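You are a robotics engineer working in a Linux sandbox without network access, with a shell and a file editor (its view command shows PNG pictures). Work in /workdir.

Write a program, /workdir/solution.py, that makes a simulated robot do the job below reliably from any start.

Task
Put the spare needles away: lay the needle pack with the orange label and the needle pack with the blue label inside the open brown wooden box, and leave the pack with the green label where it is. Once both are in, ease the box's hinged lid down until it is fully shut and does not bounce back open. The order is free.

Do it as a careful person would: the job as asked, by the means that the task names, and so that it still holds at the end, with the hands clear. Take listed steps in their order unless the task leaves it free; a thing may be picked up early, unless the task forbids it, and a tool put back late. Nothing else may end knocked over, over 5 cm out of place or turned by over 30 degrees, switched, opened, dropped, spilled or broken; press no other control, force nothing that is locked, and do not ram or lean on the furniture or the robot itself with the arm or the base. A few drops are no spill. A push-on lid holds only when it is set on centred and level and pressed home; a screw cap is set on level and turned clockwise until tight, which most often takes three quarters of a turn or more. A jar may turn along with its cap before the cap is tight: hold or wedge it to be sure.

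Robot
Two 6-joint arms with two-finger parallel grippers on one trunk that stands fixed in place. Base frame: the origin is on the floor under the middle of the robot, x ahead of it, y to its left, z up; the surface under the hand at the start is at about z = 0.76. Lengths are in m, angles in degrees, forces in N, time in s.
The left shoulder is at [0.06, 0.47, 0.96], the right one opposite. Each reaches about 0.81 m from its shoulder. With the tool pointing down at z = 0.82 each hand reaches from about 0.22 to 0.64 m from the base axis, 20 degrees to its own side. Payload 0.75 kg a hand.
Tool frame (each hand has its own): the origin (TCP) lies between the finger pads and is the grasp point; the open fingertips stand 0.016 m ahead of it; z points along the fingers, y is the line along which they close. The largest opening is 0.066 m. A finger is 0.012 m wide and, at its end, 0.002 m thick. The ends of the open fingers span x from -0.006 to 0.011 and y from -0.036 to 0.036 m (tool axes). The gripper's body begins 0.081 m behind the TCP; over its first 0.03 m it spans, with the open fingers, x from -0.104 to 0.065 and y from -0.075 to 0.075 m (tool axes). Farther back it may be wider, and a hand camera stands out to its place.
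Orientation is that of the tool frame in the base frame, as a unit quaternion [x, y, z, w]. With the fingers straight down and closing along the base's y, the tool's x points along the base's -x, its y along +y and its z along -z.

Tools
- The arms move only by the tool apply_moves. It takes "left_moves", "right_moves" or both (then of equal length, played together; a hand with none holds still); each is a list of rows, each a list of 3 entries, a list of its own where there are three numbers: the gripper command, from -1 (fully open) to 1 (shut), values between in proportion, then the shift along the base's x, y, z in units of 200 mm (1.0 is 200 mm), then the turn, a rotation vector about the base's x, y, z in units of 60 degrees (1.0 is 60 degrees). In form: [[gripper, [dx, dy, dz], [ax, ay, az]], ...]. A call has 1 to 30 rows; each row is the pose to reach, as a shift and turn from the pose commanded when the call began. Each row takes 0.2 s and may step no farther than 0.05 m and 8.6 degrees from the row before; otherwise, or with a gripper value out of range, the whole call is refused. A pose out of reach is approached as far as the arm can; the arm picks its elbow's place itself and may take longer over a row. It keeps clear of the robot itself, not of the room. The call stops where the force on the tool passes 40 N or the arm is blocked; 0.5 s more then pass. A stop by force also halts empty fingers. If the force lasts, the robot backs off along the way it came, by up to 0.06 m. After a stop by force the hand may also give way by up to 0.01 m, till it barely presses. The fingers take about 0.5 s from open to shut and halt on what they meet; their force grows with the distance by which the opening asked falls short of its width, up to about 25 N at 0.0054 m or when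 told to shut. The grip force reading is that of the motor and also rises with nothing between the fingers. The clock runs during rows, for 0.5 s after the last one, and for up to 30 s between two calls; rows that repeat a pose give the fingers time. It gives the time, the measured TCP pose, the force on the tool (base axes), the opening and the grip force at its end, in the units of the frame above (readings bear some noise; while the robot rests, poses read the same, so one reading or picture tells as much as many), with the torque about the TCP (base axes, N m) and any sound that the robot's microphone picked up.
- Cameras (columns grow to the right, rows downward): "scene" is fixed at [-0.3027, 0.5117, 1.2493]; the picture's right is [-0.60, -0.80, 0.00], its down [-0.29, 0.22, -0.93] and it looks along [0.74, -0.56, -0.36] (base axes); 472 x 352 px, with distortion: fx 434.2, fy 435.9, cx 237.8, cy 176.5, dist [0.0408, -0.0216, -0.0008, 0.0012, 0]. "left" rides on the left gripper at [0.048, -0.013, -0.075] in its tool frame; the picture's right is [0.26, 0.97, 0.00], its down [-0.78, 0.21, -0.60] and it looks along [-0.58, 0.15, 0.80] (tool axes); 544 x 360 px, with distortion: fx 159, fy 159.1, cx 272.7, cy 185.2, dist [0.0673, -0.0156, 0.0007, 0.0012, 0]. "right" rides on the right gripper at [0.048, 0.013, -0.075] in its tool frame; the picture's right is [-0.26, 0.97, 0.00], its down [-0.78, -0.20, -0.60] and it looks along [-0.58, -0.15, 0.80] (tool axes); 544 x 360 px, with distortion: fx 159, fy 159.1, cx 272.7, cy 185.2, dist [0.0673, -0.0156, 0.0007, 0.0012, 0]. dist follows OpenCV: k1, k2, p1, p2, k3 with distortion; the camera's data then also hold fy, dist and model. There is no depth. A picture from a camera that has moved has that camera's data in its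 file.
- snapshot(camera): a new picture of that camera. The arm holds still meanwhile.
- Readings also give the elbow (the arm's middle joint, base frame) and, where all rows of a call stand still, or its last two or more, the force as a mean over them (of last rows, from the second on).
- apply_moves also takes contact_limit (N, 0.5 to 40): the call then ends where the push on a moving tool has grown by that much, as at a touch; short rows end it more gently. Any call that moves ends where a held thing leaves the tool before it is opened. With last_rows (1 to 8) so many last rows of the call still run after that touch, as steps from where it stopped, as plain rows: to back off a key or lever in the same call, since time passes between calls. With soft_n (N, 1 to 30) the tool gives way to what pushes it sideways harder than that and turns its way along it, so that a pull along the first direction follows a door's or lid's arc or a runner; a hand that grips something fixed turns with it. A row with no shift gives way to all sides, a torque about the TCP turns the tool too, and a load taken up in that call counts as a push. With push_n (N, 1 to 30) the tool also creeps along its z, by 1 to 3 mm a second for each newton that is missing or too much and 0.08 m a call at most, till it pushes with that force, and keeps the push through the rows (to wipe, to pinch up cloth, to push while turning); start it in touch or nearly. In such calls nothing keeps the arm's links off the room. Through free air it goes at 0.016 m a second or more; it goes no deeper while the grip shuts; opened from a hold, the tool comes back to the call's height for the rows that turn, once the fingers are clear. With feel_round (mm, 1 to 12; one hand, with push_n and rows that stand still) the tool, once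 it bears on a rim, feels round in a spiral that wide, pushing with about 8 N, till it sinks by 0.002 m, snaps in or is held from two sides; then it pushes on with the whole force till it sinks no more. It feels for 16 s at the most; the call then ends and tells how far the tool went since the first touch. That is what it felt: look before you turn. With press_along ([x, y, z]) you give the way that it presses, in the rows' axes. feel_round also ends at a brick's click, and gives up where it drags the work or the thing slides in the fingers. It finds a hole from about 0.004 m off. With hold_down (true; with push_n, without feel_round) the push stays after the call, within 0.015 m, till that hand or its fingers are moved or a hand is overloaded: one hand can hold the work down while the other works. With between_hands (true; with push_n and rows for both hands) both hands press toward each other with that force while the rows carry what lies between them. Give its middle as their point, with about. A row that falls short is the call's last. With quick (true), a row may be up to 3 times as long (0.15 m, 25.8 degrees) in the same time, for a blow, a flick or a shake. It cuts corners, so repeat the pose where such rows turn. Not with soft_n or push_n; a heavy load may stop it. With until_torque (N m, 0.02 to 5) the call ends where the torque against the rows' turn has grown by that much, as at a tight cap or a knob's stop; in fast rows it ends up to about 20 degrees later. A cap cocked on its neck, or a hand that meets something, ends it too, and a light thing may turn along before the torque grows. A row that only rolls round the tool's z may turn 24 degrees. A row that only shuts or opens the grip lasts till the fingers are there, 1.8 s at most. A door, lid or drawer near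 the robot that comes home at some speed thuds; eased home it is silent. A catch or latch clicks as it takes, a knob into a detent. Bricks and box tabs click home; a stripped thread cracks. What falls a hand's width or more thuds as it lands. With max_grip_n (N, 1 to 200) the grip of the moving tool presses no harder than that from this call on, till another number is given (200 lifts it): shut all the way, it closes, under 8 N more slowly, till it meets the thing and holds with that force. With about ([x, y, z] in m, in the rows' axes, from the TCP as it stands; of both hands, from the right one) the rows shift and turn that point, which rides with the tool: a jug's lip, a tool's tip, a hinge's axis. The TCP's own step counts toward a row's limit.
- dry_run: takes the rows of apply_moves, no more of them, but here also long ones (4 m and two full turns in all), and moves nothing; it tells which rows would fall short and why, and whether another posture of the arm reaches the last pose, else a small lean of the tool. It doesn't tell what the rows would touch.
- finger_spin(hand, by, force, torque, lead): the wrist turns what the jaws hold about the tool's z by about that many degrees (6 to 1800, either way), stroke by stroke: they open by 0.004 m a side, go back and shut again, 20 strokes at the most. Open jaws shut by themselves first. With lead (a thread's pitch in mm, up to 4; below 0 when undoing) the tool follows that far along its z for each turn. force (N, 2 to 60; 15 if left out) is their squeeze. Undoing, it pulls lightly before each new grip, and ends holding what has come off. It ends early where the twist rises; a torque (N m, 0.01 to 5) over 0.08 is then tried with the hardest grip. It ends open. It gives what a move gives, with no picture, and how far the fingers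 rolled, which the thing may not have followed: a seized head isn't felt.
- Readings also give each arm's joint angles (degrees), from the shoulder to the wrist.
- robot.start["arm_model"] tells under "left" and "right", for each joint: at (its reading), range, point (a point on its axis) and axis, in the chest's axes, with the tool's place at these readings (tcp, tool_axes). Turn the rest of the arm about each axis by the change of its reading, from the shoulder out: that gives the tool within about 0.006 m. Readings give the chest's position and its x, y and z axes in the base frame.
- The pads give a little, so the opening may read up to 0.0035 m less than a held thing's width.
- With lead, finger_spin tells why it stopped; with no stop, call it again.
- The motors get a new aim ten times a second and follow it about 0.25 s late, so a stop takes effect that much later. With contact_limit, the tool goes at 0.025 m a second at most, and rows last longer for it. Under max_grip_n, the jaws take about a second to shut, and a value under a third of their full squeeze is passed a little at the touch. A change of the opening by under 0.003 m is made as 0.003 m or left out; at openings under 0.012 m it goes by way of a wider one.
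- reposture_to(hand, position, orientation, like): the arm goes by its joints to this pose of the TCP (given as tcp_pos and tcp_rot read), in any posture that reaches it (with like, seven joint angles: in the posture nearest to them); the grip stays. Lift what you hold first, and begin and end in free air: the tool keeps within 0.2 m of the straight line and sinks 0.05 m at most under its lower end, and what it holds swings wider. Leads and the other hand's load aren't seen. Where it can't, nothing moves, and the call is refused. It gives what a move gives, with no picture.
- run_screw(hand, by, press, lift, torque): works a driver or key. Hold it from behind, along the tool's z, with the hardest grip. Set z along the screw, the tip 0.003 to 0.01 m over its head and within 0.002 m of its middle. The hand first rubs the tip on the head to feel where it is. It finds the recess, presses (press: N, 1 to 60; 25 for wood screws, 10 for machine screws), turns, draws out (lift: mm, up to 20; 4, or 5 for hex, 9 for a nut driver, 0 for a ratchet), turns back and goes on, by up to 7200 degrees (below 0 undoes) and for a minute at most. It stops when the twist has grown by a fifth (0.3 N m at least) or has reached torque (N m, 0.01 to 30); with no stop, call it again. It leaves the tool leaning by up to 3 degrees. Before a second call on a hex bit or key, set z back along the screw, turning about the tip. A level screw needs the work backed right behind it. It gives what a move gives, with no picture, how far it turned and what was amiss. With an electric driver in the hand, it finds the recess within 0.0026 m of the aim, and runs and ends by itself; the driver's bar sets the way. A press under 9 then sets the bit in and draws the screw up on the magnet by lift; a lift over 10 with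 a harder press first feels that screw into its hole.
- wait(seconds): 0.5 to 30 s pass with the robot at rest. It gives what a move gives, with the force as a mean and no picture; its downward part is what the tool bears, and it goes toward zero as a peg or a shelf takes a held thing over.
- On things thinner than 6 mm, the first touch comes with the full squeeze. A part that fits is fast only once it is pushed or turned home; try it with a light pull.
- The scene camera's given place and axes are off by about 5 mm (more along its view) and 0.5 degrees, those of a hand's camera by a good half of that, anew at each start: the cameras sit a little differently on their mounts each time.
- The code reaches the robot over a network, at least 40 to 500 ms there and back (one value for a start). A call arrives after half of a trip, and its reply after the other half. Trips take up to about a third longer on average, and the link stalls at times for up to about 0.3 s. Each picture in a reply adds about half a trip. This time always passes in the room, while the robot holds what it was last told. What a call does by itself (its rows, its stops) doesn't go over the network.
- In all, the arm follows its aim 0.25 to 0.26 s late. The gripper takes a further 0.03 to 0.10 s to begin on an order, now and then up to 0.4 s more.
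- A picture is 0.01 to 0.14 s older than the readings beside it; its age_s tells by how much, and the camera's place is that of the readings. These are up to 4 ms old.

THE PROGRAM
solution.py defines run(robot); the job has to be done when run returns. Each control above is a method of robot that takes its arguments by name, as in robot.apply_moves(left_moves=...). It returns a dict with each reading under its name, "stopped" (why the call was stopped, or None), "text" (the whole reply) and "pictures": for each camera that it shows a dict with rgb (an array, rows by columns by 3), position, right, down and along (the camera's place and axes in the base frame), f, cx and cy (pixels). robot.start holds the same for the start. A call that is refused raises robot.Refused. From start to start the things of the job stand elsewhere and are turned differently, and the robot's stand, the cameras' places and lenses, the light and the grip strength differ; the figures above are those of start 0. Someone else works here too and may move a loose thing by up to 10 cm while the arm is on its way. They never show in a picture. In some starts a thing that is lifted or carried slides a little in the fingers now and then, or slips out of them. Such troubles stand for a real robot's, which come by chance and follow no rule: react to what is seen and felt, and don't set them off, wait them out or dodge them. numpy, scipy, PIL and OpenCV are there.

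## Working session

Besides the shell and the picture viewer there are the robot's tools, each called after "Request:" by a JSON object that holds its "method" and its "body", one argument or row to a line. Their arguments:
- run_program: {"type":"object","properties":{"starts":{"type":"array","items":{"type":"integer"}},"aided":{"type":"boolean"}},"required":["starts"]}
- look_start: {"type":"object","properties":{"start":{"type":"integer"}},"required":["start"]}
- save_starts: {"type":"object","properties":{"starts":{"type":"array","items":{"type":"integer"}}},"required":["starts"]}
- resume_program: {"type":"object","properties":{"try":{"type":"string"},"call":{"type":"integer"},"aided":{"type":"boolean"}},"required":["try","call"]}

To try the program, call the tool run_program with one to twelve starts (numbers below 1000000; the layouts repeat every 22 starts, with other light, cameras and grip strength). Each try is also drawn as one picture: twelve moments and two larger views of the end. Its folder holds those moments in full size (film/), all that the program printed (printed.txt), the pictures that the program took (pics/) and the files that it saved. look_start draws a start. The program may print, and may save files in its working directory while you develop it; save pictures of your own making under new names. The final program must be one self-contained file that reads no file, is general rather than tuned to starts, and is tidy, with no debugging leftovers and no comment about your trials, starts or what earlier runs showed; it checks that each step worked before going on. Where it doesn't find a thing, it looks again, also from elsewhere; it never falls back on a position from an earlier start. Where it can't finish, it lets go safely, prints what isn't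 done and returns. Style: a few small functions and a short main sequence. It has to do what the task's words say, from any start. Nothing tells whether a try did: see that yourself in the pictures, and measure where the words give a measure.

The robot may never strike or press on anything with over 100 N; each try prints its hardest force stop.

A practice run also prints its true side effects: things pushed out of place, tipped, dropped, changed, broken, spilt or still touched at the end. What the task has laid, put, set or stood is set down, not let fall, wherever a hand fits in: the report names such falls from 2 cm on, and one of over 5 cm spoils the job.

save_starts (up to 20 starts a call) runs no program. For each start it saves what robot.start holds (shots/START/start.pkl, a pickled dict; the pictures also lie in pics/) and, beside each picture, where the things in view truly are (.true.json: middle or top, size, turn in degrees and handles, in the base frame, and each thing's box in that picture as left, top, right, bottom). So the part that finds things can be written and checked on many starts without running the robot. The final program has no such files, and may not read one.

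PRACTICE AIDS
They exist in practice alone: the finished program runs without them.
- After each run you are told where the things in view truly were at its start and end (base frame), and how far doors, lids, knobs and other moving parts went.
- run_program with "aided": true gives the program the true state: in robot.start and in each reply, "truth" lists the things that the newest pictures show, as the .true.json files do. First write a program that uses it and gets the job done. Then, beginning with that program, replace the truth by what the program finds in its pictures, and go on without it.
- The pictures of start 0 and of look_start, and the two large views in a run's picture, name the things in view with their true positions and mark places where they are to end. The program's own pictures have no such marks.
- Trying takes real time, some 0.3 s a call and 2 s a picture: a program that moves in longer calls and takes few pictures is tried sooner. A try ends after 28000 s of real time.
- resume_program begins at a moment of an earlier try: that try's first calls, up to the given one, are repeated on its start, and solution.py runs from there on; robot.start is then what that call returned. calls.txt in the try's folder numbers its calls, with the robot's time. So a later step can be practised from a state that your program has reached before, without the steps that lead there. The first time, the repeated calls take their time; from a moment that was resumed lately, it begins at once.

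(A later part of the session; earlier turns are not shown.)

```bash
cd /workdir && ls && ls dev runs && wc -l dev/main.py && cat dev/mk.sh && cat dev/tail.py && cat dev/ed.py
```

```text
__pycache__
dev
pics
runs
shots
solution.py
start0
dev:
a.png
b.png
base.py
brief.py
collect.py
core0.py
data.py
ed.py
err.py
feas.py
find.py
fr.py
fz.py
geo.py
grip.py
kin.py
looks.py
m_left0.png
m_right0.png
m_scene0.png
m_scene1.png
main.py
main_v0.py
main_v1.py
main_v2.py
mk.sh
mont.py
mpics.py
ov.py
rows.pkl
sim.py
summ.py
t1.py
t2.py
t3.py
t4.py
t5.py
tail.py
track.py
v1.py
v10.py
v2.py
v3.py
v4.py
v5.py
v6.py
v7.py
v8.py
v9.py
vis0.py

runs:
002_start1
004_start0
005_start0
006_start0
006_start29
006_start3
007_start0
007_start12
007_start18
007_start4
008_start4
009_start1
010_start0
010_start2
010_start3
010_start5
011_start0
011_start2
011_start3
011_start5
873 dev/main.py
cd /workdir; cat dev/main.py dev/tail.py > solution.py; python3 -m py_compile solution.py && echo built


# ================================================================ development tail
import pickle as _pk, time as _tm, traceback as _tb
_LOG, _TXT, _TRUTH = [], [], {}
def _say(*a):
    _TXT.append(" ".join(str(np.round(x, 4).tolist()) if isinstance(x, (np.ndarray, float, np.floating)) else str(x) for x in a))
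class _Spy:
    def __init__(s, robot): s.Refused = robot.Refused; s.robot, s.start, s.t, s.truth = robot, robot.start, 0, robot.start.get("truth", [])
    def snapshot(s, **k):
        r = s.robot.snapshot(**k); s.shot = r["pictures"][k["camera"]]; s.truth = r.get("truth", []); return r
    def __getattr__(s, name):
        def call(**k):
            r = getattr(s.robot, name)(**k); side = "left" if "left_moves" in k else "right"; s.t = r.get("time_s", s.t)
            extra = {n: v for n, v in r.items() if not n.startswith(("left", "right", "chest", "stop")) and n not in ("text", "pictures", "truth", "time_s") and v}
            _say(f"    t={s.t:.1f} {name} {side[0]} n={len(k.get(side + '_moves', []))}", "pos", r[side + "_tcp_pos"], "F", r[side + "_wrist_force"], "gap", r[side + "_finger_gap"], r[side + "_gripper_force"], extra or "")
            notes = [l for l in r["text"].splitlines() if not l.startswith(("left", "right", "chest", "time_s", "stops so far"))]
            if notes: _say("      TEXT", " | ".join(notes)[:400])
            return r
        return call
_look = World.look
def _spy_look(self, arm, names, centre, *a, **k):
    before = pickle_state(self); t0 = _tm.process_time(); fits = []; fit = World.fit
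    def spy_fit(w, arm, picture, name, *b):
        r = fit(w, arm, picture, name, *b); fits.append(f"{name}:{r[2]:.2f}"); return r
    World.fit = spy_fit
    try: seen = _look(self, arm, names, centre, *a, **k)
    finally: World.fit = fit
    _LOG.append(dict(side=arm.side, pic=arm.robot.shot, reading={n: v for n, v in arm.reading.items() if n not in ("pictures", "truth", "text", "arm_model")}, before=before, after=pickle_state(self), names=list(names), centre=np.array(centre), seen=seen, truth=arm.robot.truth, load=arm.load, slip=arm.slip, t=arm.robot.t))
    _say(f"  LOOK#{len(_LOG) - 1} {arm.side} {' '.join(fits)} seen={sorted(seen)}", *[f"{n}={np.round(self.state[self.PARTS[n]], 3).tolist()}" for n in sorted(seen)], f"lid={self.lid():.1f} off={np.round(arm.offsets, 1).tolist()} cpu={_tm.process_time() - t0:.1f}")
    return seen
def pickle_state(w): return dict(state=w.state.copy(), covariance=w.covariance.copy(), known=set(w.known), stowed=dict(w.stowed))
World.look = _spy_look
def _trace(name, show=lambda r: ""):
    f = globals()[name]
    def g(*a, **k):
        _say(">", name, *[getattr(x, "side", x) for x in a if isinstance(x, (str, Arm))]); r = f(*a, **k)
        if show(r): _say("<", name, show(r))
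        return r
    globals()[name] = g
for _n in ("find", "stow", "shut_lid", "let_go"): _trace(_n)
_trace("lay", lambda r: str(r))
_trace("pick", lambda r: str(r))
_trace("take_knob", lambda r: str(r))
_trace("ease_down", lambda r: str(r))
_trace("plan_carry", lambda r: r and f"{r[0].side} z={np.round(r[1][:3, 2], 2).tolist()} w={width(r[1]):.3f} {r[2].__name__}")
_trace("plan_swing", lambda r: f"{r[0].side} {r[1].tolist()}")
_lay = best_lay
def best_lay(*a):
    r = _lay(*a)
    if a[1].load is not None: _say("      lay cost", float(r[0]), "in box", (inv(a[0].pose("box")) @ r[1] @ TIPS)[:2, 3], "z", r[1][:3, 2].round(2))
    return r
_run = run
def run(robot):
    try: _run(_Spy(robot))
    except Exception: print(_tb.format_exc()[-900:]); _say(_tb.format_exc())
    open("log.txt", "w").write("\n".join(_TXT) + "\n"); _pk.dump(dict(log=_LOG, model=robot.start["arm_model"]), open("log.pkl", "wb"))
s=open('/workdir/dev/main.py').read()
def rep(a,b):
    global s
    assert s.count(a)>=1,a
    s=s.replace(a,b)
def between(a,b,new):
    global s
    i=s.index(a); j=s.index(b,i) if b else len(s); s=s[:i]+new+s[j:]
def save(): open('/workdir/dev/main.py','w').write(s)
```

```bash
cd /workdir && sed -n 1,420p dev/main.py
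```

```text
"""Lay the orange and the blue needle pack in the wooden box, then ease its lid shut.

The hand cameras find each thing by its colours and then fit its outline. The same fits
also tell how far the arms' joints truly stand from their readings.
Lengths are in metres, angles in degrees; a pose is a 4 x 4 matrix in the base frame.
"""
import cv2
import numpy as np
from numpy.linalg import inv, norm
from scipy.ndimage import gaussian_filter1d
from scipy.spatial import Delaunay
from scipy.spatial.transform import Rotation

TABLE = 0.76
PACK = np.array([0.018, 0.028, 0.003])    # half sizes; the label is at the +y end
BOX = np.array([0.09, 0.055, 0.0225])     # half sizes; the hinge is on the +y side
HOLLOW = np.array([0.0835, 0.048, 0.01925])
FELT = 0.0065                             # height of the box's floor
KNOB = (0, -0.1013, 0.0217)               # from the hinge, with the lid shut
WIDE = 0.066                              # the largest opening
LOOKOUTS = [(0.33, 0.15), (0.33, -0.15), (0.48, -0.38), (0.48, 0.38), (0.3, -0.5), (0.3, 0.5)]
TOO_HARD = 20                             # plans that cost this much cannot be carried out
# How each label differs from the pack's white, in the terms of shades().
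LABELS = {"orange": (-0.66, 0.63, 0.41), "blue": (-0.78, -0.41, -0.48), "green": (-0.77, -0.48, 0.43)}
FACES = {**LABELS, "back": (0, 0, 0)}


class Unfinished(Exception):
    """A step could not be done."""


# ---------------------------------------------------------------- geometry

def frame(x=0.0, y=0.0, z=0.0, **turns):
    """A shift followed by turns rx, ry, rz in the order given; arrays give many poses."""
    x, y, z, *angles = np.broadcast_arrays(x, y, z, *turns.values())
    pose = np.zeros(x.shape + (4, 4)) + np.eye(4)
    for name, angle in zip(turns, np.radians(angles)):
        j, k = {"rx": (1, 2), "ry": (2, 0), "rz": (0, 1)}[name]
        turn = np.zeros_like(pose) + np.eye(4)
        turn[..., j, j] = turn[..., k, k] = np.cos(angle)
        turn[..., k, j], turn[..., j, k] = np.sin(angle), -np.sin(angle)
        pose = pose @ turn
    pose[..., :3, 3] = np.stack([x, y, z], -1)
    return pose


DOWN = frame(ry=180)
TIPS = frame(0.004, 0, 0.016)             # between the fingertips, in the tool frame
GROUND = [(frame(z=TABLE - 0.1), (2, 2, 0.1)), (frame(z=0.73), (0.2, 0.6, 0.1))]    # table and robot's stand


def pose_of(position, rotation):
    pose = frame(*position)
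    pose[:3, :3] = rotation.as_matrix()
    return pose


def carry(pose, points):
    return np.asarray(points) @ np.swapaxes(pose[..., :3, :3], -1, -2) + pose[..., None, :3, 3]


def grid(*axes):
    return [axis.ravel() for axis in np.meshgrid(*axes, indexing="ij")]


def optimise(cost, mean, spread, rounds=8, count=600):
    """The parameters of lowest cost, and that cost, by differential evolution."""
    random = np.random.default_rng(0)
    tries = np.vstack([mean, mean + random.normal(size=(4 * count, len(mean))) * spread])
    for _ in range(rounds):
        costs = cost(tries)
        elite = tries[np.argsort(costs)[:count // 15]]
        a, b, c = elite[random.integers(len(elite), size=(3, count))]
        tries = np.vstack([elite, a + random.uniform(0.1, 0.8, (count, 1)) * (b - c)])
    return elite[0], costs.min()


def refine(cost, size, rounds=20, count=100):
    """Parameters of low cost near zero, by a search that narrows round by round."""
    random, mean, best = np.random.default_rng(0), np.zeros(size), np.zeros(size)
    for spread in np.geomspace(1, 0.1, rounds):
        tries = np.vstack([best, mean, mean + random.normal(size=(count, size)) * spread])
        ranked = tries[np.argsort(cost(tries))]
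        best, mean = ranked[0], ranked[:count // 10].mean(0)
    return best


# ---------------------------------------------------------------- shapes: a block is (pose, half sizes)

def corners(pose, half):
    return carry(pose, np.transpose(grid([-1, 1], [-1, 1], [-1, 1])) * half)


def edges(pose, half):
    return corners(pose, half)[[(i, i + bit) for i in range(8) for bit in (1, 2, 4) if not i & bit]]


def hinge(box, angle):
    return box @ frame(0, 0.056, 0.045, rx=-angle)


def box_blocks(box, angle):
    """The four walls, the lid and its knob."""
    middle, wall, lid = (BOX + HOLLOW) / 2, (BOX - HOLLOW) / 2, hinge(box, angle)
    return ([(box @ frame(side * middle[0], 0, BOX[2]), (wall[0], BOX[1], BOX[2])) for side in (-1, 1)]
            + [(box @ frame(0, side * middle[1], BOX[2]), (BOX[0], wall[1], BOX[2])) for side in (-1, 1)]
            + [(lid @ frame(0, -0.0607, 0.0043), (0.091, 0.0595, 0.0036)), (lid @ frame(*KNOB), (0.007, 0.007, 0.004))])


def box_edges(box, angle):
    return np.vstack([edges(box @ frame(z=BOX[2] + 0.0015), BOX - (0, 0, 0.0015)),
                      edges(box @ frame(z=FELT + HOLLOW[2]), HOLLOW), edges(*box_blocks(box, angle)[4])])


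def pack_block(pack):
    return pack @ frame(z=PACK[2]), PACK


def pack_edges(pack):
    label_border = [(side * PACK[0], 0.0085, 2 * PACK[2]) for side in (-1, 1)]
    return np.vstack([edges(*pack_block(pack)), [carry(pack, label_border)]])


def finger_edges(gap):
    """The fingers' outlines as their own camera sees them, in the tool frame."""
    finger = np.array([(0.0181, 0.0093, -0.02), (0.0102, -0.001, 0.0135), (-0.0011, 0, 0.0162), (-0.0074, 0, -0.02)])
    finger[:, 1] += gap / 2
    return np.array([line[i:i + 2] for line in (finger[::-1] * (1, -1, 1), finger) for i in range(3)])


def hand_balls(gap):
    """Rows of x, y, z and radius that cover housing, camera, wrist, rail and fingers."""
    rows = [[(-0.05, 0, -0.112, 0.028), (-0.08, 0, -0.112, 0.03), (0.045, 0, -0.085, 0.02)],
            np.linspace((0, 0, -0.12, 0.035), (0, 0, -0.21, 0.035), 4)]
    for side in (-1, 1):
        x = 0.0025 + side * 0.017
        rows.append(np.linspace((x, -0.06, -0.088, 0.016), (x, 0.06, -0.088, 0.016), 6))
        rows += [np.linspace((0.004 + rim * 0.003, side * (gap / 2 + 0.001), 0.0135, 0.0025),
                             (0.0025 + rim * 0.019, side * (gap / 2 + 0.0105), -0.056, 0.0115), 7) for rim in (-1, 1)]
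    return np.vstack(rows)


def distance(points, blocks):
    least = np.ones(points.shape[:-1])
    for pose, half in blocks:
        beyond = np.abs((points - pose[:3, 3]) @ pose[:3, :3]) - half
        least = np.minimum(least, norm(beyond.clip(0), axis=-1) + beyond.max(-1).clip(None, 0))
    return least


def hidden(eye, points, blocks):
    """Whether a block stands between the eye and each point."""
    hit = np.zeros(points.shape[:-1], bool)
    for pose, half in blocks:
        start, rays = (eye - pose[:3, 3]) @ pose[:3, :3], (points - eye) @ pose[:3, :3] + 1e-9
        faces = (np.multiply.outer([-1, 1], np.subtract(half, 0.0004)) - start) / rays[..., None, :]
        hit |= faces.min(-2).max(-1).clip(0) < faces.max(-2).min(-1).clip(None, 1)
    return hit


# ---------------------------------------------------------------- seeing

def shades(rgb):
    """Log brightness, red over green, and green over blue."""
    return np.log(rgb.clip(0) + 8) @ np.float32([[1 / 3, 1, 0], [1 / 3, -1, 1], [1 / 3, 0, -1]])


class Picture:
    """A hand camera's picture. Points are given to it in the tool frame."""

    def __init__(self, shot, arm):
        self.rgb, self.shot, self.gap = shot["rgb"].astype(np.float32), shot, arm.gap()
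        self.load = [pack_block(arm.load)] if arm.load is not None else []
        axes = Rotation.from_matrix(np.transpose([shot["right"], shot["down"], shot["along"]]))
        self.mount = inv(arm.read()) @ pose_of(shot["position"], axes)

    def pixels(self, points):
        points = carry(inv(self.mount), points)
        flat = points[..., :2] / points[..., 2:].clip(1e-3)
        square = (flat ** 2).sum(-1, keepdims=True).clip(0, 4.5)
        k1, k2, p1, p2, _ = self.shot["dist"]
        skew = 2 * (flat @ [[p2], [p1]]).clip(-0.01, 0.01)
        bent = flat * (1 + k1 * square + k2 * square ** 2 + skew) + square * (p2, p1)
        return bent * (self.shot["f"], self.shot["fy"]) + (self.shot["cx"], self.shot["cy"])

    def colours(self, pixels):
        table = np.float32(pixels).reshape(-1, pixels.shape[-2], 2)
        found = cv2.remap(self.rgb, table, None, cv2.INTER_CUBIC, borderMode=cv2.BORDER_REPLICATE)
        return found.reshape(pixels.shape[:-1] + (3,))

    def shows(self, points):
        """Whether each point is in the picture, and not behind the fingers or what they hold."""
        eye, pixels = self.mount[:3, 3], self.pixels(points)
        normals = np.cross(*np.swapaxes(finger_edges(self.gap) - eye, 0, 1))
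        rays = (points - eye) / norm(points - eye, axis=-1, keepdims=True)
        within = rays @ (normals / norm(normals, axis=1, keepdims=True)).T < 0.02
        framed = ((pixels > 1) & (pixels < np.array(self.rgb.shape[1::-1]) - 2)).all(-1)
        return framed & ~within[..., :3].all(-1) & ~within[..., 3:].all(-1) & ~hidden(eye, points, self.load)

    def plan_view(self, tool, centre, height, reach, cell):
        """A level plane around the centre: its points, their shades and whether they show."""
        steps = np.arange(-reach, reach, cell)
        x, y = np.meshgrid(centre[0] + steps, centre[1] + steps)
        points = np.dstack([x, y, np.full_like(x, height)])
        local = carry(inv(tool), points)
        return points, shades(cv2.GaussianBlur(self.colours(self.pixels(local)), (0, 0), 1.2)), self.shows(local)


def pack_likeness(patches, tint):
    """From 0 to 1. The patches are the white, the label, three beside the white, three beside the label."""
    means = patches.mean(2)
    white, label = means[:, 0], means[:, 1]
    depth = (label - white) @ tint
    cues = np.c_[(white[:, None] - means[:, 2:5]) @ (1, -0.5, -0.5) / 0.35,
                 norm(label[:, None] - means[:, 5:], axis=-1) / 0.3, (depth + 1 - norm(tint)) / 0.25]
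    off_tint = (label - white - np.outer(depth, tint)) / (0.1 + 0.5 * np.abs(depth[:, None]))
    flaws = np.c_[off_tint / (0.6, 0.35, 0.35), (white[:, 1:] - (0.04, 0.01)) / 0.18,
                  (patches[:, :2].std(2) / (0.6, 0.2, 0.2)).reshape(-1, 6)]
    return np.tanh(cues.clip(0)).prod(1) * np.exp(-(flaws ** 2).sum(1))


def spot_packs(picture, tool, centre, reach):
    """Rough places of what looks like a pack, as (likeness, colour, (x, y, yaw)), best first."""
    cell = 0.002
    points, flat, shown = picture.plan_view(tool, centre, TABLE + 2 * PACK[2], reach, cell)
    white = flat[..., 0] - np.abs(flat[..., 1:]).sum(-1)
    blobs = cv2.GaussianBlur(white, (0, 0), 5) - cv2.GaussianBlur(white, (0, 0), 12)
    peaks = (blobs == cv2.dilate(blobs, np.ones((13, 13)))) & (blobs > 0.04) & (white > 3.8)
    areas = [(0, -10, 12, 12), (0, 18, 12, 4), (-25, -10, 2, 12), (25, -10, 2, 12), (0, -35, 12, 2),
             (-25, 18, 2, 5), (25, 18, 2, 5), (0, 35, 12, 2)]
    probes = [(x + i * w, y + j * h, 0) for x, y, w, h in areas for i in (-1, 0, 1) for j in (-1, 0, 1)]
    dx, dy, yaw = grid(np.linspace(-0.009, 0.009, 7), np.linspace(-0.009, 0.009, 7), np.arange(0, 360, 10))
    poses = frame(dx, dy, rz=yaw) @ frame(y=0.008)
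    probes = carry(poses, np.array(probes) / 1000)[..., :2] / cell
    found = []
    for row, column in np.argwhere(peaks & (cv2.erode(np.uint8(shown), np.ones((11, 11))) > 0)):
        patches = cv2.remap(flat, np.float32(probes + (column, row)), None, cv2.INTER_LINEAR).reshape(-1, 8, 9, 3)
        scores = {colour: pack_likeness(patches, tint) for colour, tint in FACES.items()}
        colour = max(scores, key=lambda name: scores[name].max())
        best = scores[colour].argmax()
        found.append((scores[colour][best], colour, (*(points[row, column] + poses[best, :3, 3])[:2], yaw[best])))
    return sorted(found, reverse=True)


def spot_boxes(picture, tool, centre, reach):
    """Rough places (x, y, yaw) at which the box would show the green that is seen."""
    points, flat, shown = picture.plan_view(tool, centre, TABLE + FELT, reach, 0.004)
    green = shown & (flat[..., 1] < -0.12) & (flat[..., 2] > -0.03) & (flat[..., 0] < 4.7)
    _, _, sizes, middles = cv2.connectedComponentsWithStats(np.uint8(green))
    eye, found = (tool @ picture.mount)[:3, 3], []
    for column, row in np.int32(middles[1:][sizes[1:, cv2.CC_STAT_AREA] > 120]):
        middle = points[row, column]
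        near = shown & (norm(points - middle, axis=-1) < 0.12)
        floor, votes = points[near][::3], np.where(green[near][::3], 1.0, -0.5)
        rim = floor + (eye - floor) * 2 * HOLLOW[2] / (eye - middle)[2]

        def cost(tries):
            into = inv(frame(tries[:, 0], tries[:, 1], TABLE, rz=tries[:, 2]))
            low, high = carry(into, floor), carry(into, rim)
            through = (np.maximum(np.abs(low), np.abs(high))[..., :2] < HOLLOW[:2]).all(-1)
            past_lid = low[..., 1] + 4 * (high - low)[..., 1] < 0.077
            return -((through & past_lid) @ votes)

        x, y, yaw = optimise(cost, (*middle[:2], 0), (0.02, 0.02, 180), 6, 240)[0]
        found += [(x, y, yaw), (x, y, yaw + 180)]
    return found


def fit_edges(picture, outline, visible, mean, covariance, reach, dark_inside=False):
    """Move the state until the segments outline(state) lie on edges in the picture.

    Searches about `reach` pixels. Gives the state, its covariance and the edges' mean strength.
    """
    def beads(z):
        segments = outline(mean + root @ z)
        return np.linspace(segments[:, 0], segments[:, 1], 18, axis=1)[:, 1:-1]

    root, z, steps = np.linalg.cholesky(covariance), np.zeros(len(mean)), np.arange(-40, 40.1, 0.5)
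    for blur in (0.3 * reach, 0.15 * reach + 0.4, 0.7, 0.4):
        pixels = picture.pixels(beads(z))
        along = np.gradient(pixels, axis=1)
        spacing = norm(along, axis=-1) + 1e-9
        normals = along[..., ::-1] * (1, -1) / spacing[..., None]
        used = visible(mean + root @ z, beads(z))
        weights = np.minimum(spacing[used] / 3, 2)
        if weights.sum() < 15:
            return mean, covariance, 0.0
        slopes = np.stack([((picture.pixels(beads(z + nudge)) - pixels) * normals).sum(-1)[used] * 100
                           for nudge in np.eye(len(z)) / 100], -1)
        strips = gaussian_filter1d(picture.colours(pixels[..., None, :] + steps[:, None] * normals[..., None, :]), 0.8, 1)[used]
        rise = 2 * gaussian_filter1d(strips, 1.2, 1, 1) / (gaussian_filter1d(strips.mean(-1, keepdims=True), 4, 1) + 10)
        rise = (-rise.sum(-1) / 3 ** 0.5).clip(0) if dark_inside else norm(rise, axis=-1)
        strength = gaussian_filter1d(rise / (2 * gaussian_filter1d(rise, 6, 1) + 0.12), 2 * blur, 1)
        _, gains, axes = np.linalg.svd(slopes / len(slopes) ** 0.5, full_matrices=False)
        axes = axes[:7]

        def response(shifts):
            at = (2 * (shifts @ slopes.T - steps[0])).clip(0, len(steps) - 1.001)
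            rows, low = np.arange(len(slopes)), at.astype(int)
            return strength[rows, low] * (1 - at % 1) + strength[rows, low + 1] * (at % 1)

        shift = optimise(lambda tries: ((z + tries @ axes) ** 2).sum(1) / 2 - response(tries @ axes) @ weights,
                         np.zeros(len(axes)), np.minimum(1, 2.5 * blur / (gains[:7] + 1e-9)))[0] @ axes
        z, support = z + shift, response(shift) * weights
    narrowed = inv(np.eye(len(z)) + (slopes.T * support) @ slopes / 4)
    return mean + root @ z, root @ narrowed @ root.T, support.sum() / weights.sum()


# ---------------------------------------------------------------- an arm

class Arm:
    """Kinematics and motion. Joint angles are the true ones: the readings plus `offsets`."""

    PLAY = np.array([0.17, 0.8, 0.54, 0.17, 0.25, 0.17])    # how far each joint trails its aim
    SAG = np.array([0, -1.05, -0.33, 0, 0.18, 0])
    LIMITS = np.array([[-100, -60, 24, -100, 15, -172], [100, 79, 150, 100, 122, 172]])

    def __init__(self, robot, side, offsets):
        model = robot.start["arm_model"][side]
        joints = np.array([*model["point"], model["tcp"]])[[1, 3, 5, -1]]
        self.robot, self.side, self.offsets, self.reading = robot, side, offsets, robot.start
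        self.shoulder = joints[0] + robot.start["chest position"]
        self.upper, self.fore, self.hand = norm(np.diff(joints, axis=0), axis=1)
        self.rest = self.ik(frame(0.33, 0.9 * self.shoulder[1], TABLE + 0.29) @ DOWN)
        self.trend = np.array([0, -1, -1, 0, 1, 0])         # the way each joint last moved
        self.opening, self.load, self.mounts, self.heard = WIDE, None, [], ""
        self.calibrate(Picture(robot.start["pictures"][side], self))

    def read(self):
        return pose_of(self.reading[self.side + "_tcp_pos"], Rotation.from_quat(self.reading[self.side + "_tcp_rot"]))

    def gap(self):
        return self.reading[self.side + "_finger_gap"]

    def joints(self):
        return self.ik(self.read()) + self.offsets

    def tool(self):
        return self.fk(self.joints())

    def ik(self, tool):
        wrist = tool[..., :3, 3] - self.hand * tool[..., :3, 2] - self.shoulder
        span = norm(wrist, axis=-1)
        yaw, rise = np.degrees([np.arctan2(wrist[..., 1], wrist[..., 0]), np.arcsin(wrist[..., 2] / span)])
        span = np.minimum(span, 0.99 * (self.upper + self.fore))
        a, b = (np.degrees(np.arccos(np.clip((u * u + span * span - v * v) / (2 * u * span), -1, 1)))
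                for u, v in ((self.upper, self.fore), (self.fore, self.upper)))
        m = np.swapaxes(frame(rz=yaw, ry=b - rise), -1, -2) @ tool @ frame(ry=-90)
        turns = np.degrees([np.arctan2(m[..., 1, 0], -m[..., 2, 0]), np.arccos(m[..., 0, 0].clip(-1, 1)),
                            np.arctan2(m[..., 0, 1], m[..., 0, 2])])
        return np.stack([yaw, 90 - rise - a, a + b, *turns], -1)

    def links(self, joints):
        q = np.moveaxis(joints, -1, 0)
        elbow = frame(*self.shoulder, rz=q[0], ry=q[1] - 90) @ frame(self.upper, ry=q[2])
        wrist = elbow @ frame(self.fore, rx=q[3], ry=q[4])
        return elbow, wrist, wrist @ frame(self.hand, rx=q[5], ry=90)

    def fk(self, joints):
        return self.links(joints)[2]

    def clearance(self, joints, gap, blocks, load=None):
        """The least distance of forearm, hand and load from the blocks."""
        elbow, wrist, tool = self.links(joints)
        balls = hand_balls(gap)
        if load is not None:
            balls = np.vstack([balls, np.c_[corners(*pack_block(load))[::2], np.zeros(4)]])
        forearm = np.linspace(elbow[..., :3, 3], wrist[..., :3, 3], 7, axis=-2)[..., 1:5, :]
        centres = np.concatenate([carry(tool, balls[:, :3]), forearm], -2)
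        return (distance(centres, blocks) - np.r_[balls[:, 3], [0.035] * 4]).min(-1)

    def strain(self, joints):
        """A cost that sets in near the joints' limits."""
        spare = np.minimum(joints - self.LIMITS[0], self.LIMITS[1] - joints).min(-1)
        return (10 - spare).clip(0) / 5 + TOO_HARD * (spare < 0)

    def effort(self, tools, gap, blocks, margin=0.016):
        """The cost of passing through the poses along the first axis."""
        joints = self.ik(tools)
        room = self.clearance(joints, gap, blocks) / margin
        return (self.strain(joints) + 4 * (1 - room).clip(0) + TOO_HARD * (room < 0.3)).max(0)

    def send(self, moves, **options):
        rows = [[1 - 2 * self.opening / WIDE, list(shift / 0.2), list(turn / 60)] for shift, turn in moves]
        self.reading = self.robot.apply_moves(**{self.side + "_moves": rows}, **options)
        self.heard += self.reading.get("heard") or ""

    def follow(self, goals, pace=1.0):
        """Move through the postures, taking up the joints' play; False if the arm was stopped or fell short."""
        steps = [self.joints()]
        for goal in goals:
            tools = self.fk(np.linspace(steps[-1], goal, 9))
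            length = norm(np.diff(tools[:, :3, 3], axis=0), axis=1).sum()
            turn = np.degrees(Rotation.from_matrix((tools[1:] @ inv(tools[:-1]))[:, :3, :3]).magnitude().sum())
            steps += list(np.linspace(steps[-1], goal, int(max(length / 0.024, turn / 4.5) / pace) + 2)[1:])
        steps.append(steps[-1])
        base = self.fk(steps[0] - self.offsets + self.SAG + self.PLAY * self.trend)
        for first in range(1, len(steps), 30):
            moves = []
            for before, step in zip(steps[first - 1:], steps[first:first + 30]):
                self.trend = np.clip(self.trend + (step - before) / 0.15, -1, 1)
                aim = self.fk(step - self.offsets + self.SAG + self.PLAY * self.trend)
                moves.append(((aim - base)[:3, 3], Rotation.from_matrix((aim @ inv(base))[:3, :3]).as_rotvec(degrees=True)))
            self.send(moves)
            base = aim
            if self.reading["stopped"] or norm((self.tool() - self.fk(step))[:3, 3]) > 0.03:
                return False
        return True

    def slide(self, *tools, pace=0.5):
        """Go to the poses in short, nearly straight moves."""
        return self.follow([self.ik(tool) for tool in tools], pace)

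    def travel(self, goal, blocks):
        """Go to a posture by a short way that keeps hand and load clear of the blocks."""
        share, gap = np.linspace(0, 1, 21), max(self.gap(), self.opening)
        plain = np.linspace(self.joints(), goal, len(share))
        bends = np.array([np.interp(share, (0, 0.2, 0.5, 0.8, 1), peak) for peak in np.eye(5)[1:4]])
        # Ways to bend the path: sideways, upwards, outwards, and two leans of the hand.
```

```bash
cd /workdir && sed -n 420,880p dev/main.py
```

```text
        # Ways to bend the path: sideways, upwards, outwards, and two leans of the hand.
        modes = np.array([(6, 0, 0, 0, 0, 0), (0, -7, -3, 0, 8, 0), (0, 8, -14, 0, 6, 0), (0, 0, 0, 10, 0, 0), (0, -4, 12, 0, -22, 0)])

        def paths(tries):
            return plain[:, None] + np.einsum("bs,tbm->stm", bends, tries.reshape(-1, 3, 5)) @ modes

        def cost(tries):
            joints = paths(tries)
            short = (0.03 - self.clearance(joints[1:-1], gap, blocks, self.load)).clip(0) / 0.01
            length = norm(np.diff(self.fk(joints)[..., :3, 3], axis=0), axis=-1).sum(0)
            beyond = np.maximum(self.LIMITS[0] - joints, joints - self.LIMITS[1]).clip(0).sum((0, 2))
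            return 10 * length + (short ** 3).sum(0) + 10 * beyond + (tries ** 2).sum(1) / 10

        if self.clearance(plain, gap, blocks, self.load).min() > 0.03:
            return self.follow([goal])
        return self.follow(paths(refine(cost, 15)[None])[1:, 0])

    def force(self):
        return np.array(self.reading[self.side + "_wrist_force"])

    def bear(self, force):
        """Shift the aim a little, towards pushing straight down with that force."""
        shift = (self.force() - (0, 0, force)) * (0.0001, 0.0001, 0.0003)
        self.send([(shift.clip(-0.003, 0.003), np.zeros(3))] * 3)

    def relax(self):
        """Take the weight off what the tool presses on, without leaving it."""
        for _ in range(12):
            if self.force()[2] > 8:
                self.bear(2)

    def touch(self, tool):
        """Go down on what lies under that pose and rest on it; False if the arm was stopped."""
        arrived = self.slide(frame(z=-0.003) @ tool, pace=0.25)
        self.relax()
        return arrived

    def grip(self, opening, force=12):
        if opening != self.opening:
            self.opening = opening
            self.send(np.zeros((3, 2, 3)), max_grip_n=force)

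    def calibrate(self, picture):
        """The open fingers in a picture tell where the camera truly sits on the hand."""
        def shifted(state):
            return pose_of(state[:3], Rotation.from_rotvec(state[3:], degrees=True))

        state, _, strength = fit_edges(
            picture, lambda state: carry(shifted(state), finger_edges(picture.gap)),
            lambda state, points: np.ones(points.shape[:-1], bool),
            np.zeros(6), np.diag([0.003, 0.003, 0.004, 0.3, 0.3, 0.3]) ** 2, 10, dark_inside=True)
        self.mounts.append((strength, *state))
        self.slip = inv(shifted(np.median(sorted(self.mounts)[len(self.mounts) // 2:], 0)[1:]))

    def picture(self):
        picture = Picture(self.robot.snapshot(camera=self.side)["pictures"][self.side], self)
        if picture.gap > 0.05 and self.load is None:
            self.calibrate(picture)
        picture.mount = self.slip @ picture.mount
        return picture


# ---------------------------------------------------------------- what is known of the table

class World:
    """One estimate of both arms' joint offsets and of each thing's x, y, yaw (and the lid's angle)."""

    PARTS = {"left": slice(0, 6), "right": slice(6, 12), "box": slice(12, 15), "lid": slice(15, 16),
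             "orange": slice(16, 19), "blue": slice(19, 22), "green": slice(22, 25)}
    DRIFT = np.array([0.15, 0.2, 0.2, 0.35, 0.35, 0.3])     # of the offsets, from picture to picture

    def __init__(self, robot):
        self.state = np.zeros(25)
        self.state[self.PARTS["lid"]] = 100
        self.covariance = np.diag([1, 1, 1.5, 3, 2.5, 3] * 2 + [1, 1, 1, 0.3] + [1] * 9) ** 2
        self.arms = [Arm(robot, side, self.state[self.PARTS[side]]) for side in ("left", "right")]
        self.known, self.dropped = set(), set()
        self.stowed = {}                                    # pack poses in the box's frame

    def partner(self, arm):
        return self.arms[arm is self.arms[0]]

    def pose(self, name, state=None):
        x, y, yaw = (self.state if state is None else state)[self.PARTS[name]]
        pose = frame(x, y, TABLE, rz=yaw)
        return pose @ frame(z=FELT) if name != "box" and self.in_box(pose) else pose

    def put(self, name, pose):
        self.state[self.PARTS[name]] = *pose[:2, 3], np.degrees(np.arctan2(pose[1, 0], pose[0, 0]))

    def lid(self, state=None):
        return (self.state if state is None else state)[self.PARTS["lid"]][0]

    def in_box(self, pose):
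        return "box" in self.known and (np.abs(inv(self.pose("box")) @ pose[:, 3])[:2] < HOLLOW[:2]).all()

    def blocks(self):
        return box_blocks(self.pose("box"), self.lid()) if "box" in self.known else []

    def other_packs(self, colour):
        return [pack_block(self.pose("box") @ self.stowed[name] if name in self.stowed else self.pose(name))
                for name in self.known - {"box", colour}]

    def afresh(self, name, values, doubt):
        """The estimate with one part of it replaced by a rough guess."""
        state, covariance, part = self.state.copy(), self.covariance.copy(), self.PARTS[name]
        state[part], covariance[part], covariance[:, part] = values, 0, 0
        covariance[part, part] = np.diag(doubt) ** 2
        return state, covariance

    def fit(self, arm, picture, name, state, covariance, reach):
        read = arm.ik(arm.read())

        def to_tool(state):
            return inv(arm.fk(read + state[self.PARTS[arm.side]]))

        def outline(state):
            pose = to_tool(state) @ self.pose(name, state)
            return box_edges(pose, self.lid(state)) if name == "box" else pack_edges(pose)

        def visible(state, points):
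            blocks = [] if name == "box" else [pack_block(to_tool(state) @ self.pose(name, state))]
            if "box" in self.known | {name}:
                blocks += box_blocks(to_tool(state) @ self.pose("box", state), self.lid(state))
            return picture.shows(points) & ~hidden(picture.mount[:3, 3], points, blocks)

        return fit_edges(picture, outline, visible, state, covariance, reach)

    def look(self, arm, names, centre, reach=0.18):
        """Take a picture, update the named things that it shows near the centre, and return those."""
        picture, part, seen = arm.picture(), self.PARTS[arm.side], set()
        self.covariance[part, part] += np.diag(self.DRIFT ** 2)
        for name in names:
            fits = (self.box_fits if name == "box" else self.pack_fits)(arm, picture, name, centre, reach)
            state, covariance, strength = max(fits, key=lambda fit: fit[2], default=(None, None, 0))
            if strength > 0.48:
                self.state[:], self.covariance = state, covariance
                self.known.add(name)
                seen.add(name)
        return seen

    def box_fits(self, arm, picture, name, centre, reach):
        if name in self.known:
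            state, covariance, strength = self.fit(arm, picture, name, self.state, self.covariance, 10)
            yield state, covariance, strength + 0.03
            if strength < 0.6:
                yield self.fit(arm, picture, name, *self.afresh("lid", 100 * (self.lid() < 50), [1]), 10)
        for place in spot_boxes(picture, arm.tool(), centre, reach):
            fit = self.fit(arm, picture, name, *self.afresh(name, place, (0.03, 0.03, 15)), 6)
            rim = box_edges(inv(arm.tool()) @ self.pose(name, fit[0]), self.lid())
            if picture.shows(rim).mean() > 0.6:
                yield fit

    def pack_fits(self, arm, picture, name, centre, reach):
        for likeness, face, place in spot_packs(picture, arm.tool(), centre, reach):
            away = norm(place[:2] - self.pose(name)[:2, 3]) if name in self.known else 1
            overturned = (face == "back" and name in self.dropped and away < 0.2
                          and distance(np.r_[place[:2], TABLE], self.other_packs(name)) > 0.012)
            if (face == name or overturned) and likeness > (0.08 if away < 0.03 else 0.3):
                return [self.fit(arm, picture, name, *self.afresh(name, place, (0.03, 0.03, 15)), 3)]
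        return []


# ---------------------------------------------------------------- getting about and finding things

def park(world, arm):
    if np.abs(arm.joints() - arm.rest).max() > 8:
        arm.travel(arm.rest, world.blocks() + GROUND)


def go(world, arm, tool):
    """Travel to the pose with the other arm out of the way."""
    park(world, world.partner(arm))
    return arm.travel(arm.ik(tool), world.blocks() + GROUND)


def view(world, point, turn):
    """An arm and a pose for it that looks down on the point, if possible turned as wished."""
    yaw, pitch, roll = grid(np.arange(-90, 91, 15), np.arange(-50, 31, 10), np.arange(-30, 31, 15))
    aims = frame(*point, TABLE, rz=yaw, ry=pitch, rx=roll)
    tools = aims @ DOWN @ frame(0.035, 0, -0.25 / aims[:, 2, 2])
    wish = np.hypot(pitch, roll) / 15 + np.abs(yaw - turn) / 45
    costs = [arm.effort(tools[None], WIDE, world.blocks(), margin=0.04) + wish + norm(point - arm.tool()[:2, 3])
             for arm in world.arms]
    side, best = np.unravel_index(np.argmin(costs), np.shape(costs))
    return world.arms[side], tools[best]


def survey(world, point, turn=0):
    """Look down on a point of the table, and tell which things are seen."""
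    arm, tool = view(world, point, turn)
    arm.grip(WIDE)
    go(world, arm, tool)
    return world.look(arm, ["box", *LABELS], point, 0.35)


def find(world, name):
    """Look for a thing where it was last known to be, and then all over the table."""
    places = [(world.pose(name)[:2, 3], turn) for turn in (0, 60, -60) if name in world.known]
    for point, turn in places + [(point, turn) for turn in (0, 45, -45) for point in LOOKOUTS]:
        if name in survey(world, point, turn):
            place = world.pose(name)[:2, 3]
            if norm(place - point) > 0.07:
                survey(world, place)
            return
    raise Unfinished(f"the {name} pack was not found" if name in LABELS else "the box was not found")


def let_go(arm, opening, retreat):
    arm.grip(opening)
    arm.load = None
    arm.slide(retreat, pace=0.7)


def moved(before, after, half):
    return norm(corners(before, half) - corners(after, half), axis=1).max() > 0.02


# ---------------------------------------------------------------- the packs

def holds(world, arm, colour, packs):
    """The ways to take a pack at each pose: their costs, and the tool's poses in the pack's frame."""
    costs, ways, lean = [], [], np.arange(-40, 41, 10)
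    for turn, extra in ((90, 0), (-90, 0), (0, 2), (180, 2)):
        ways.append(frame(rz=turn, ry=lean) @ DOWN @ inv(TIPS))
        tools = np.stack([packs[..., None, :, :] @ ways[-1] @ frame(z=-back) for back in (0, 0.035, 0.09)])
        costs.append(arm.effort(tools, opening(ways[-1][0]), world.blocks() + world.other_packs(colour), 0.012)
                     + np.abs(lean) / 30 + extra)
    return np.concatenate(costs, -1), np.concatenate(ways)


def opening(hold):
    return min(width(hold) + 0.018, WIDE)


def width(hold):
    return 2 * np.abs(hold[:3, 1]) @ PACK


def crowding(world, colour, spots):
    """The cost of the spots' nearness to the box's walls and to other packs."""
    points = carry(spots, np.transpose(grid([-1, 0, 1], [-1, 0, 1], [1])) * PACK)
    room = distance(points, world.blocks() + world.other_packs(colour)).min(-1)
    return (0.018 - room).clip(0) / 0.003 + TOO_HARD * (room < 0.006)


def box_spots(world, colour):
    """Poses for the pack in the box and their costs; the middle is best left free."""
    x, y, yaw = grid(np.linspace(-0.054, 0.054, 10), np.linspace(-0.016, 0.016, 5), np.arange(0, 360, 15))
    spots = world.pose("box") @ frame(x, y, FELT, rz=yaw)
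    return spots, crowding(world, colour, spots) + (0.045 - np.abs(x)).clip(0) / 0.015


def relay_spots(world, colour):
    """Poses on the table between the known things, costed by how well the pack goes on from there."""
    things = np.vstack([corners(world.pose(name), BOX if name == "box" else PACK)[:, :2] for name in world.known])
    random = np.random.default_rng(0)
    places = random.uniform(things.min(0), things.max(0), (1500, 2))
    spots = frame(*places.T, TABLE, rz=random.uniform(0, 180, len(places)))[Delaunay(things).find_simplex(places) >= 0]
    spots = spots[distance(spots[:, :3, 3], [(world.pose("box"), BOX)]) > 0.035]
    costs = np.full(len(spots), np.inf)
    for taker in world.arms:
        laying = best_lay(world, taker, colour, frame(rz=90) @ DOWN @ inv(TIPS), taker.rest, *box_spots(world, colour))[0]
        if laying < TOO_HARD:
            costs = np.minimum(costs, laying + holds(world, taker, colour, spots)[0].min(-1))
    costs += crowding(world, colour, spots) + norm((spots - world.pose(colour))[:, :2, 3], axis=1) / 0.1
    return np.vstack([spots, spots @ frame(rz=180)]), np.tile(costs, 2)


def best_lay(world, arm, colour, hold, start, spots, costs):
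    """For a pack so held at the start posture: the cost of the best spot, and the tool's pose for it."""
    index, tilt, roll = grid(np.argsort(costs)[:200], np.arange(-30, 31, 10), np.arange(-20, 21, 10))
    tipped = frame(rx=tilt, ry=roll) if abs(hold[0, 1]) > 0.5 else frame(ry=tilt, rx=roll)
    lift = -corners(*pack_block(tipped))[..., 2].min(-1)
    tools = spots[index] @ frame(z=lift) @ tipped @ hold
    blocks = world.blocks() + world.other_packs(colour)
    costs = (costs[index] + np.abs(tilt) / 15 + np.abs(roll) / 8 + norm(arm.ik(tools) - start, axis=1) / 100
             + arm.effort(frame(z=[[0], [0.06]]) @ tools, width(hold) + 0.01, blocks))
    return costs.min(), tools[costs.argmin()]


def plan_carry(world, colour):
    """The arm, its hold and the kind of spot: in the box if possible, else where it can be taken better."""
    pack, options = world.pose(colour), []
    for arm in world.arms:
        costs, ways = holds(world, arm, colour, pack)
        options += [(costs[i], arm, ways[i]) for i in np.argsort(costs)[:5]]
    for kind in (box_spots, relay_spots):
        least, plan, spots = TOO_HARD, None, kind(world, colour)
        for cost, arm, hold in sorted(options, key=lambda option: option[0]):
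            if cost < least - 2:
                cost += best_lay(world, arm, colour, hold, arm.ik(pack @ hold), *spots)[0]
                if cost < least:
                    least, plan = cost, (arm, hold, kind)
        if plan:
            return plan


def pick(world, arm, colour, hold):
    """Close the fingers on the pack; False if it has been moved or is not between them."""
    planned = world.pose(colour)
    arm.grip(opening(hold))
    if not go(world, arm, planned @ hold @ frame(z=-0.09)):
        return False
    for back in (0.035, 0.012):
        if colour not in world.look(arm, ["box", colour], planned[:2, 3]) or moved(planned, world.pose(colour), PACK):
            return False
        arm.slide(world.pose(colour) @ hold @ frame(z=-back))
    arm.touch(world.pose(colour) @ hold)
    arm.grip(0)
    return holding(arm, hold)


def holding(arm, hold):
    return abs(arm.gap() - width(hold)) < 0.004


def set_down(arm, tool):
    return arm.slide(frame(z=0.055) @ tool, frame(z=0.015) @ tool) and arm.touch(tool)


def lay(world, arm, colour, hold, kind):
    """Carry the pack to the best spot of that kind and set it down; False if it did not get there."""
    arm.load, origin = inv(hold), arm.tool()
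    arm.slide(frame(z=0.04) @ origin)
    for height in (0.06, 0.09, 0.12, 0.06):
        if not holding(arm, hold):
            return False
        box = world.pose("box")
        tool = best_lay(world, arm, colour, hold, arm.joints(), *kind(world, colour))[1]
        if not go(world, arm, frame(z=height) @ tool):
            continue
        if kind is box_spots:
            if not world.look(arm, ["box"], tool[:2, 3]) or moved(box, world.pose("box"), BOX):
                continue
            tool = world.pose("box") @ inv(box) @ tool
        if set_down(arm, tool):
            return holding(arm, hold)
    if holding(arm, hold) and go(world, arm, frame(z=0.06) @ origin):
        set_down(arm, origin)
    return False


def stow(world, colour):
    """Bring the pack into the box, until it has been set down there and is seen to lie there."""
    laid = False
    for _ in range(10):
        find(world, colour)
        inside = world.in_box(world.pose(colour))
        plan = None if inside and laid else plan_carry(world, colour)
        if inside and not plan:
            world.stowed[colour] = inv(world.pose("box")) @ world.pose(colour)
            return
        if not plan or world.lid() < 50:
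            break
        arm, hold, kind = plan
        if pick(world, arm, colour, hold):
            laid = lay(world, arm, colour, hold, kind)
            world.put(colour, arm.tool() @ arm.load)
            if not laid:
                world.dropped.add(colour)
            let_go(arm, min(width(hold) + 0.01, WIDE), frame(z=0.06) @ arm.tool())
        else:
            let_go(arm, opening(hold), arm.tool() @ frame(z=-0.05))
    raise Unfinished(f"the {colour} pack could not be brought into the box")


# ---------------------------------------------------------------- the lid

def swing(box, angles, flip, skew, first, last):
    """The tool's poses on the knob at the lid's angles. It turns with the lid, from one lean to the other."""
    lean = np.maximum(first + angles - 100, np.minimum(first, last))
    grasp = frame(*KNOB, rz=90 + skew, ry=lean - angles) @ frame(rz=180 + flip) @ DOWN @ inv(TIPS)
    return hinge(box, angles) @ frame(z=0.001) @ grasp @ frame(z=0.008)


def plan_swing(world):
    """The arm and the style of swing that serve best."""
    styles = flip, skew, first, last = grid([0, 180], np.arange(-45, 46, 15), np.arange(10, 61, 5), np.arange(-40, 41, 10))
    box, angles = world.pose("box"), np.linspace(world.lid(), 0, 11)
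    stages = [(swing(box, angle, *styles)[None], box_blocks(box, angle)[:5]) for angle in angles]
    stages.append((stages[0][0] @ frame(z=-0.07), world.blocks()))
    wish = np.abs(skew) / 20 + np.abs(first - 40) / 25 + np.abs(last) / 30 + (40 - first + last).clip(0) / 15 + flip / 180
    costs = [wish + np.max([arm.effort(tools, 0.036, blocks, 0.006) for tools, blocks in stages], 0) for arm in world.arms]
    side, best = np.unravel_index(np.argmin(costs), np.shape(costs))
    if costs[side][best] >= TOO_HARD:
        raise Unfinished("no arm can follow the lid's knob")
    return world.arms[side], np.transpose(styles)[best]


def take_knob(world, arm, style):
    """Pinch the knob lightly, so that it can turn between the fingers; False if it was missed."""
    planned = world.pose("box")
    arm.grip(0.036)
    if not go(world, arm, swing(planned, world.lid(), *style) @ frame(z=-0.07)):
        return False
    for back in (0.03, 0):
        world.look(arm, ["box"], planned[:2, 3])
        if moved(planned, world.pose("box"), BOX):
            return False
        arm.slide(swing(world.pose("box"), world.lid(), *style) @ frame(z=-back), pace=0.35)
    arm.grip(0, force=3)
    return 0.009 < arm.gap() < 0.02


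def ease_down(world, arm, style):
    """Lead the knob along its arc, slowly at the end; False if it got away."""
    angles = np.r_[np.arange(100, 14, -4), np.arange(12, -0.1, -1.5)]
    tools = swing(world.pose("box"), angles, *style)
    for _ in range(6):
        reached = norm((tools - arm.tool())[:, :3, 3], axis=1).argmin()
        if arm.gap() < 0.008:
            break
        if arm.slide(*tools[min(reached + 1, len(tools) - 1):]):
            return True
    return False


def press_home(arm):
    """Push down harder and harder, until the catch clicks."""
    for _ in range(20):
        if "click" not in arm.heard and not arm.reading["stopped"]:
            arm.bear(36)
    arm.relax()


def shut_lid(world):
    """Ease the lid down and press it home, until its catch has been heard and it is seen to stay down."""
    for arm in world.arms:
        arm.heard = ""
    for _ in range(5):
        find(world, "box")
        if world.lid() < 5 and any("click" in arm.heard for arm in world.arms):
            return
        arm, style = plan_swing(world)
        if take_knob(world, arm, style) and ease_down(world, arm, style):
            press_home(arm)
            world.state[world.PARTS["lid"]] = 0
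        let_go(arm, 0.036, arm.tool() @ frame(z=-0.06))
        world.covariance[world.PARTS["box"], world.PARTS["box"]] += np.diag([0.01, 0.01, 3]) ** 2
    raise Unfinished("the lid is not known to be fully shut")


def run(robot):
    world = World(robot)
    try:
        find(world, "box")
        stow(world, "orange")
        stow(world, "blue")
        shut_lid(world)
    except (Unfinished, robot.Refused) as problem:
        print("Not done:", problem)
    for arm in world.arms:
        park(world, arm)
```

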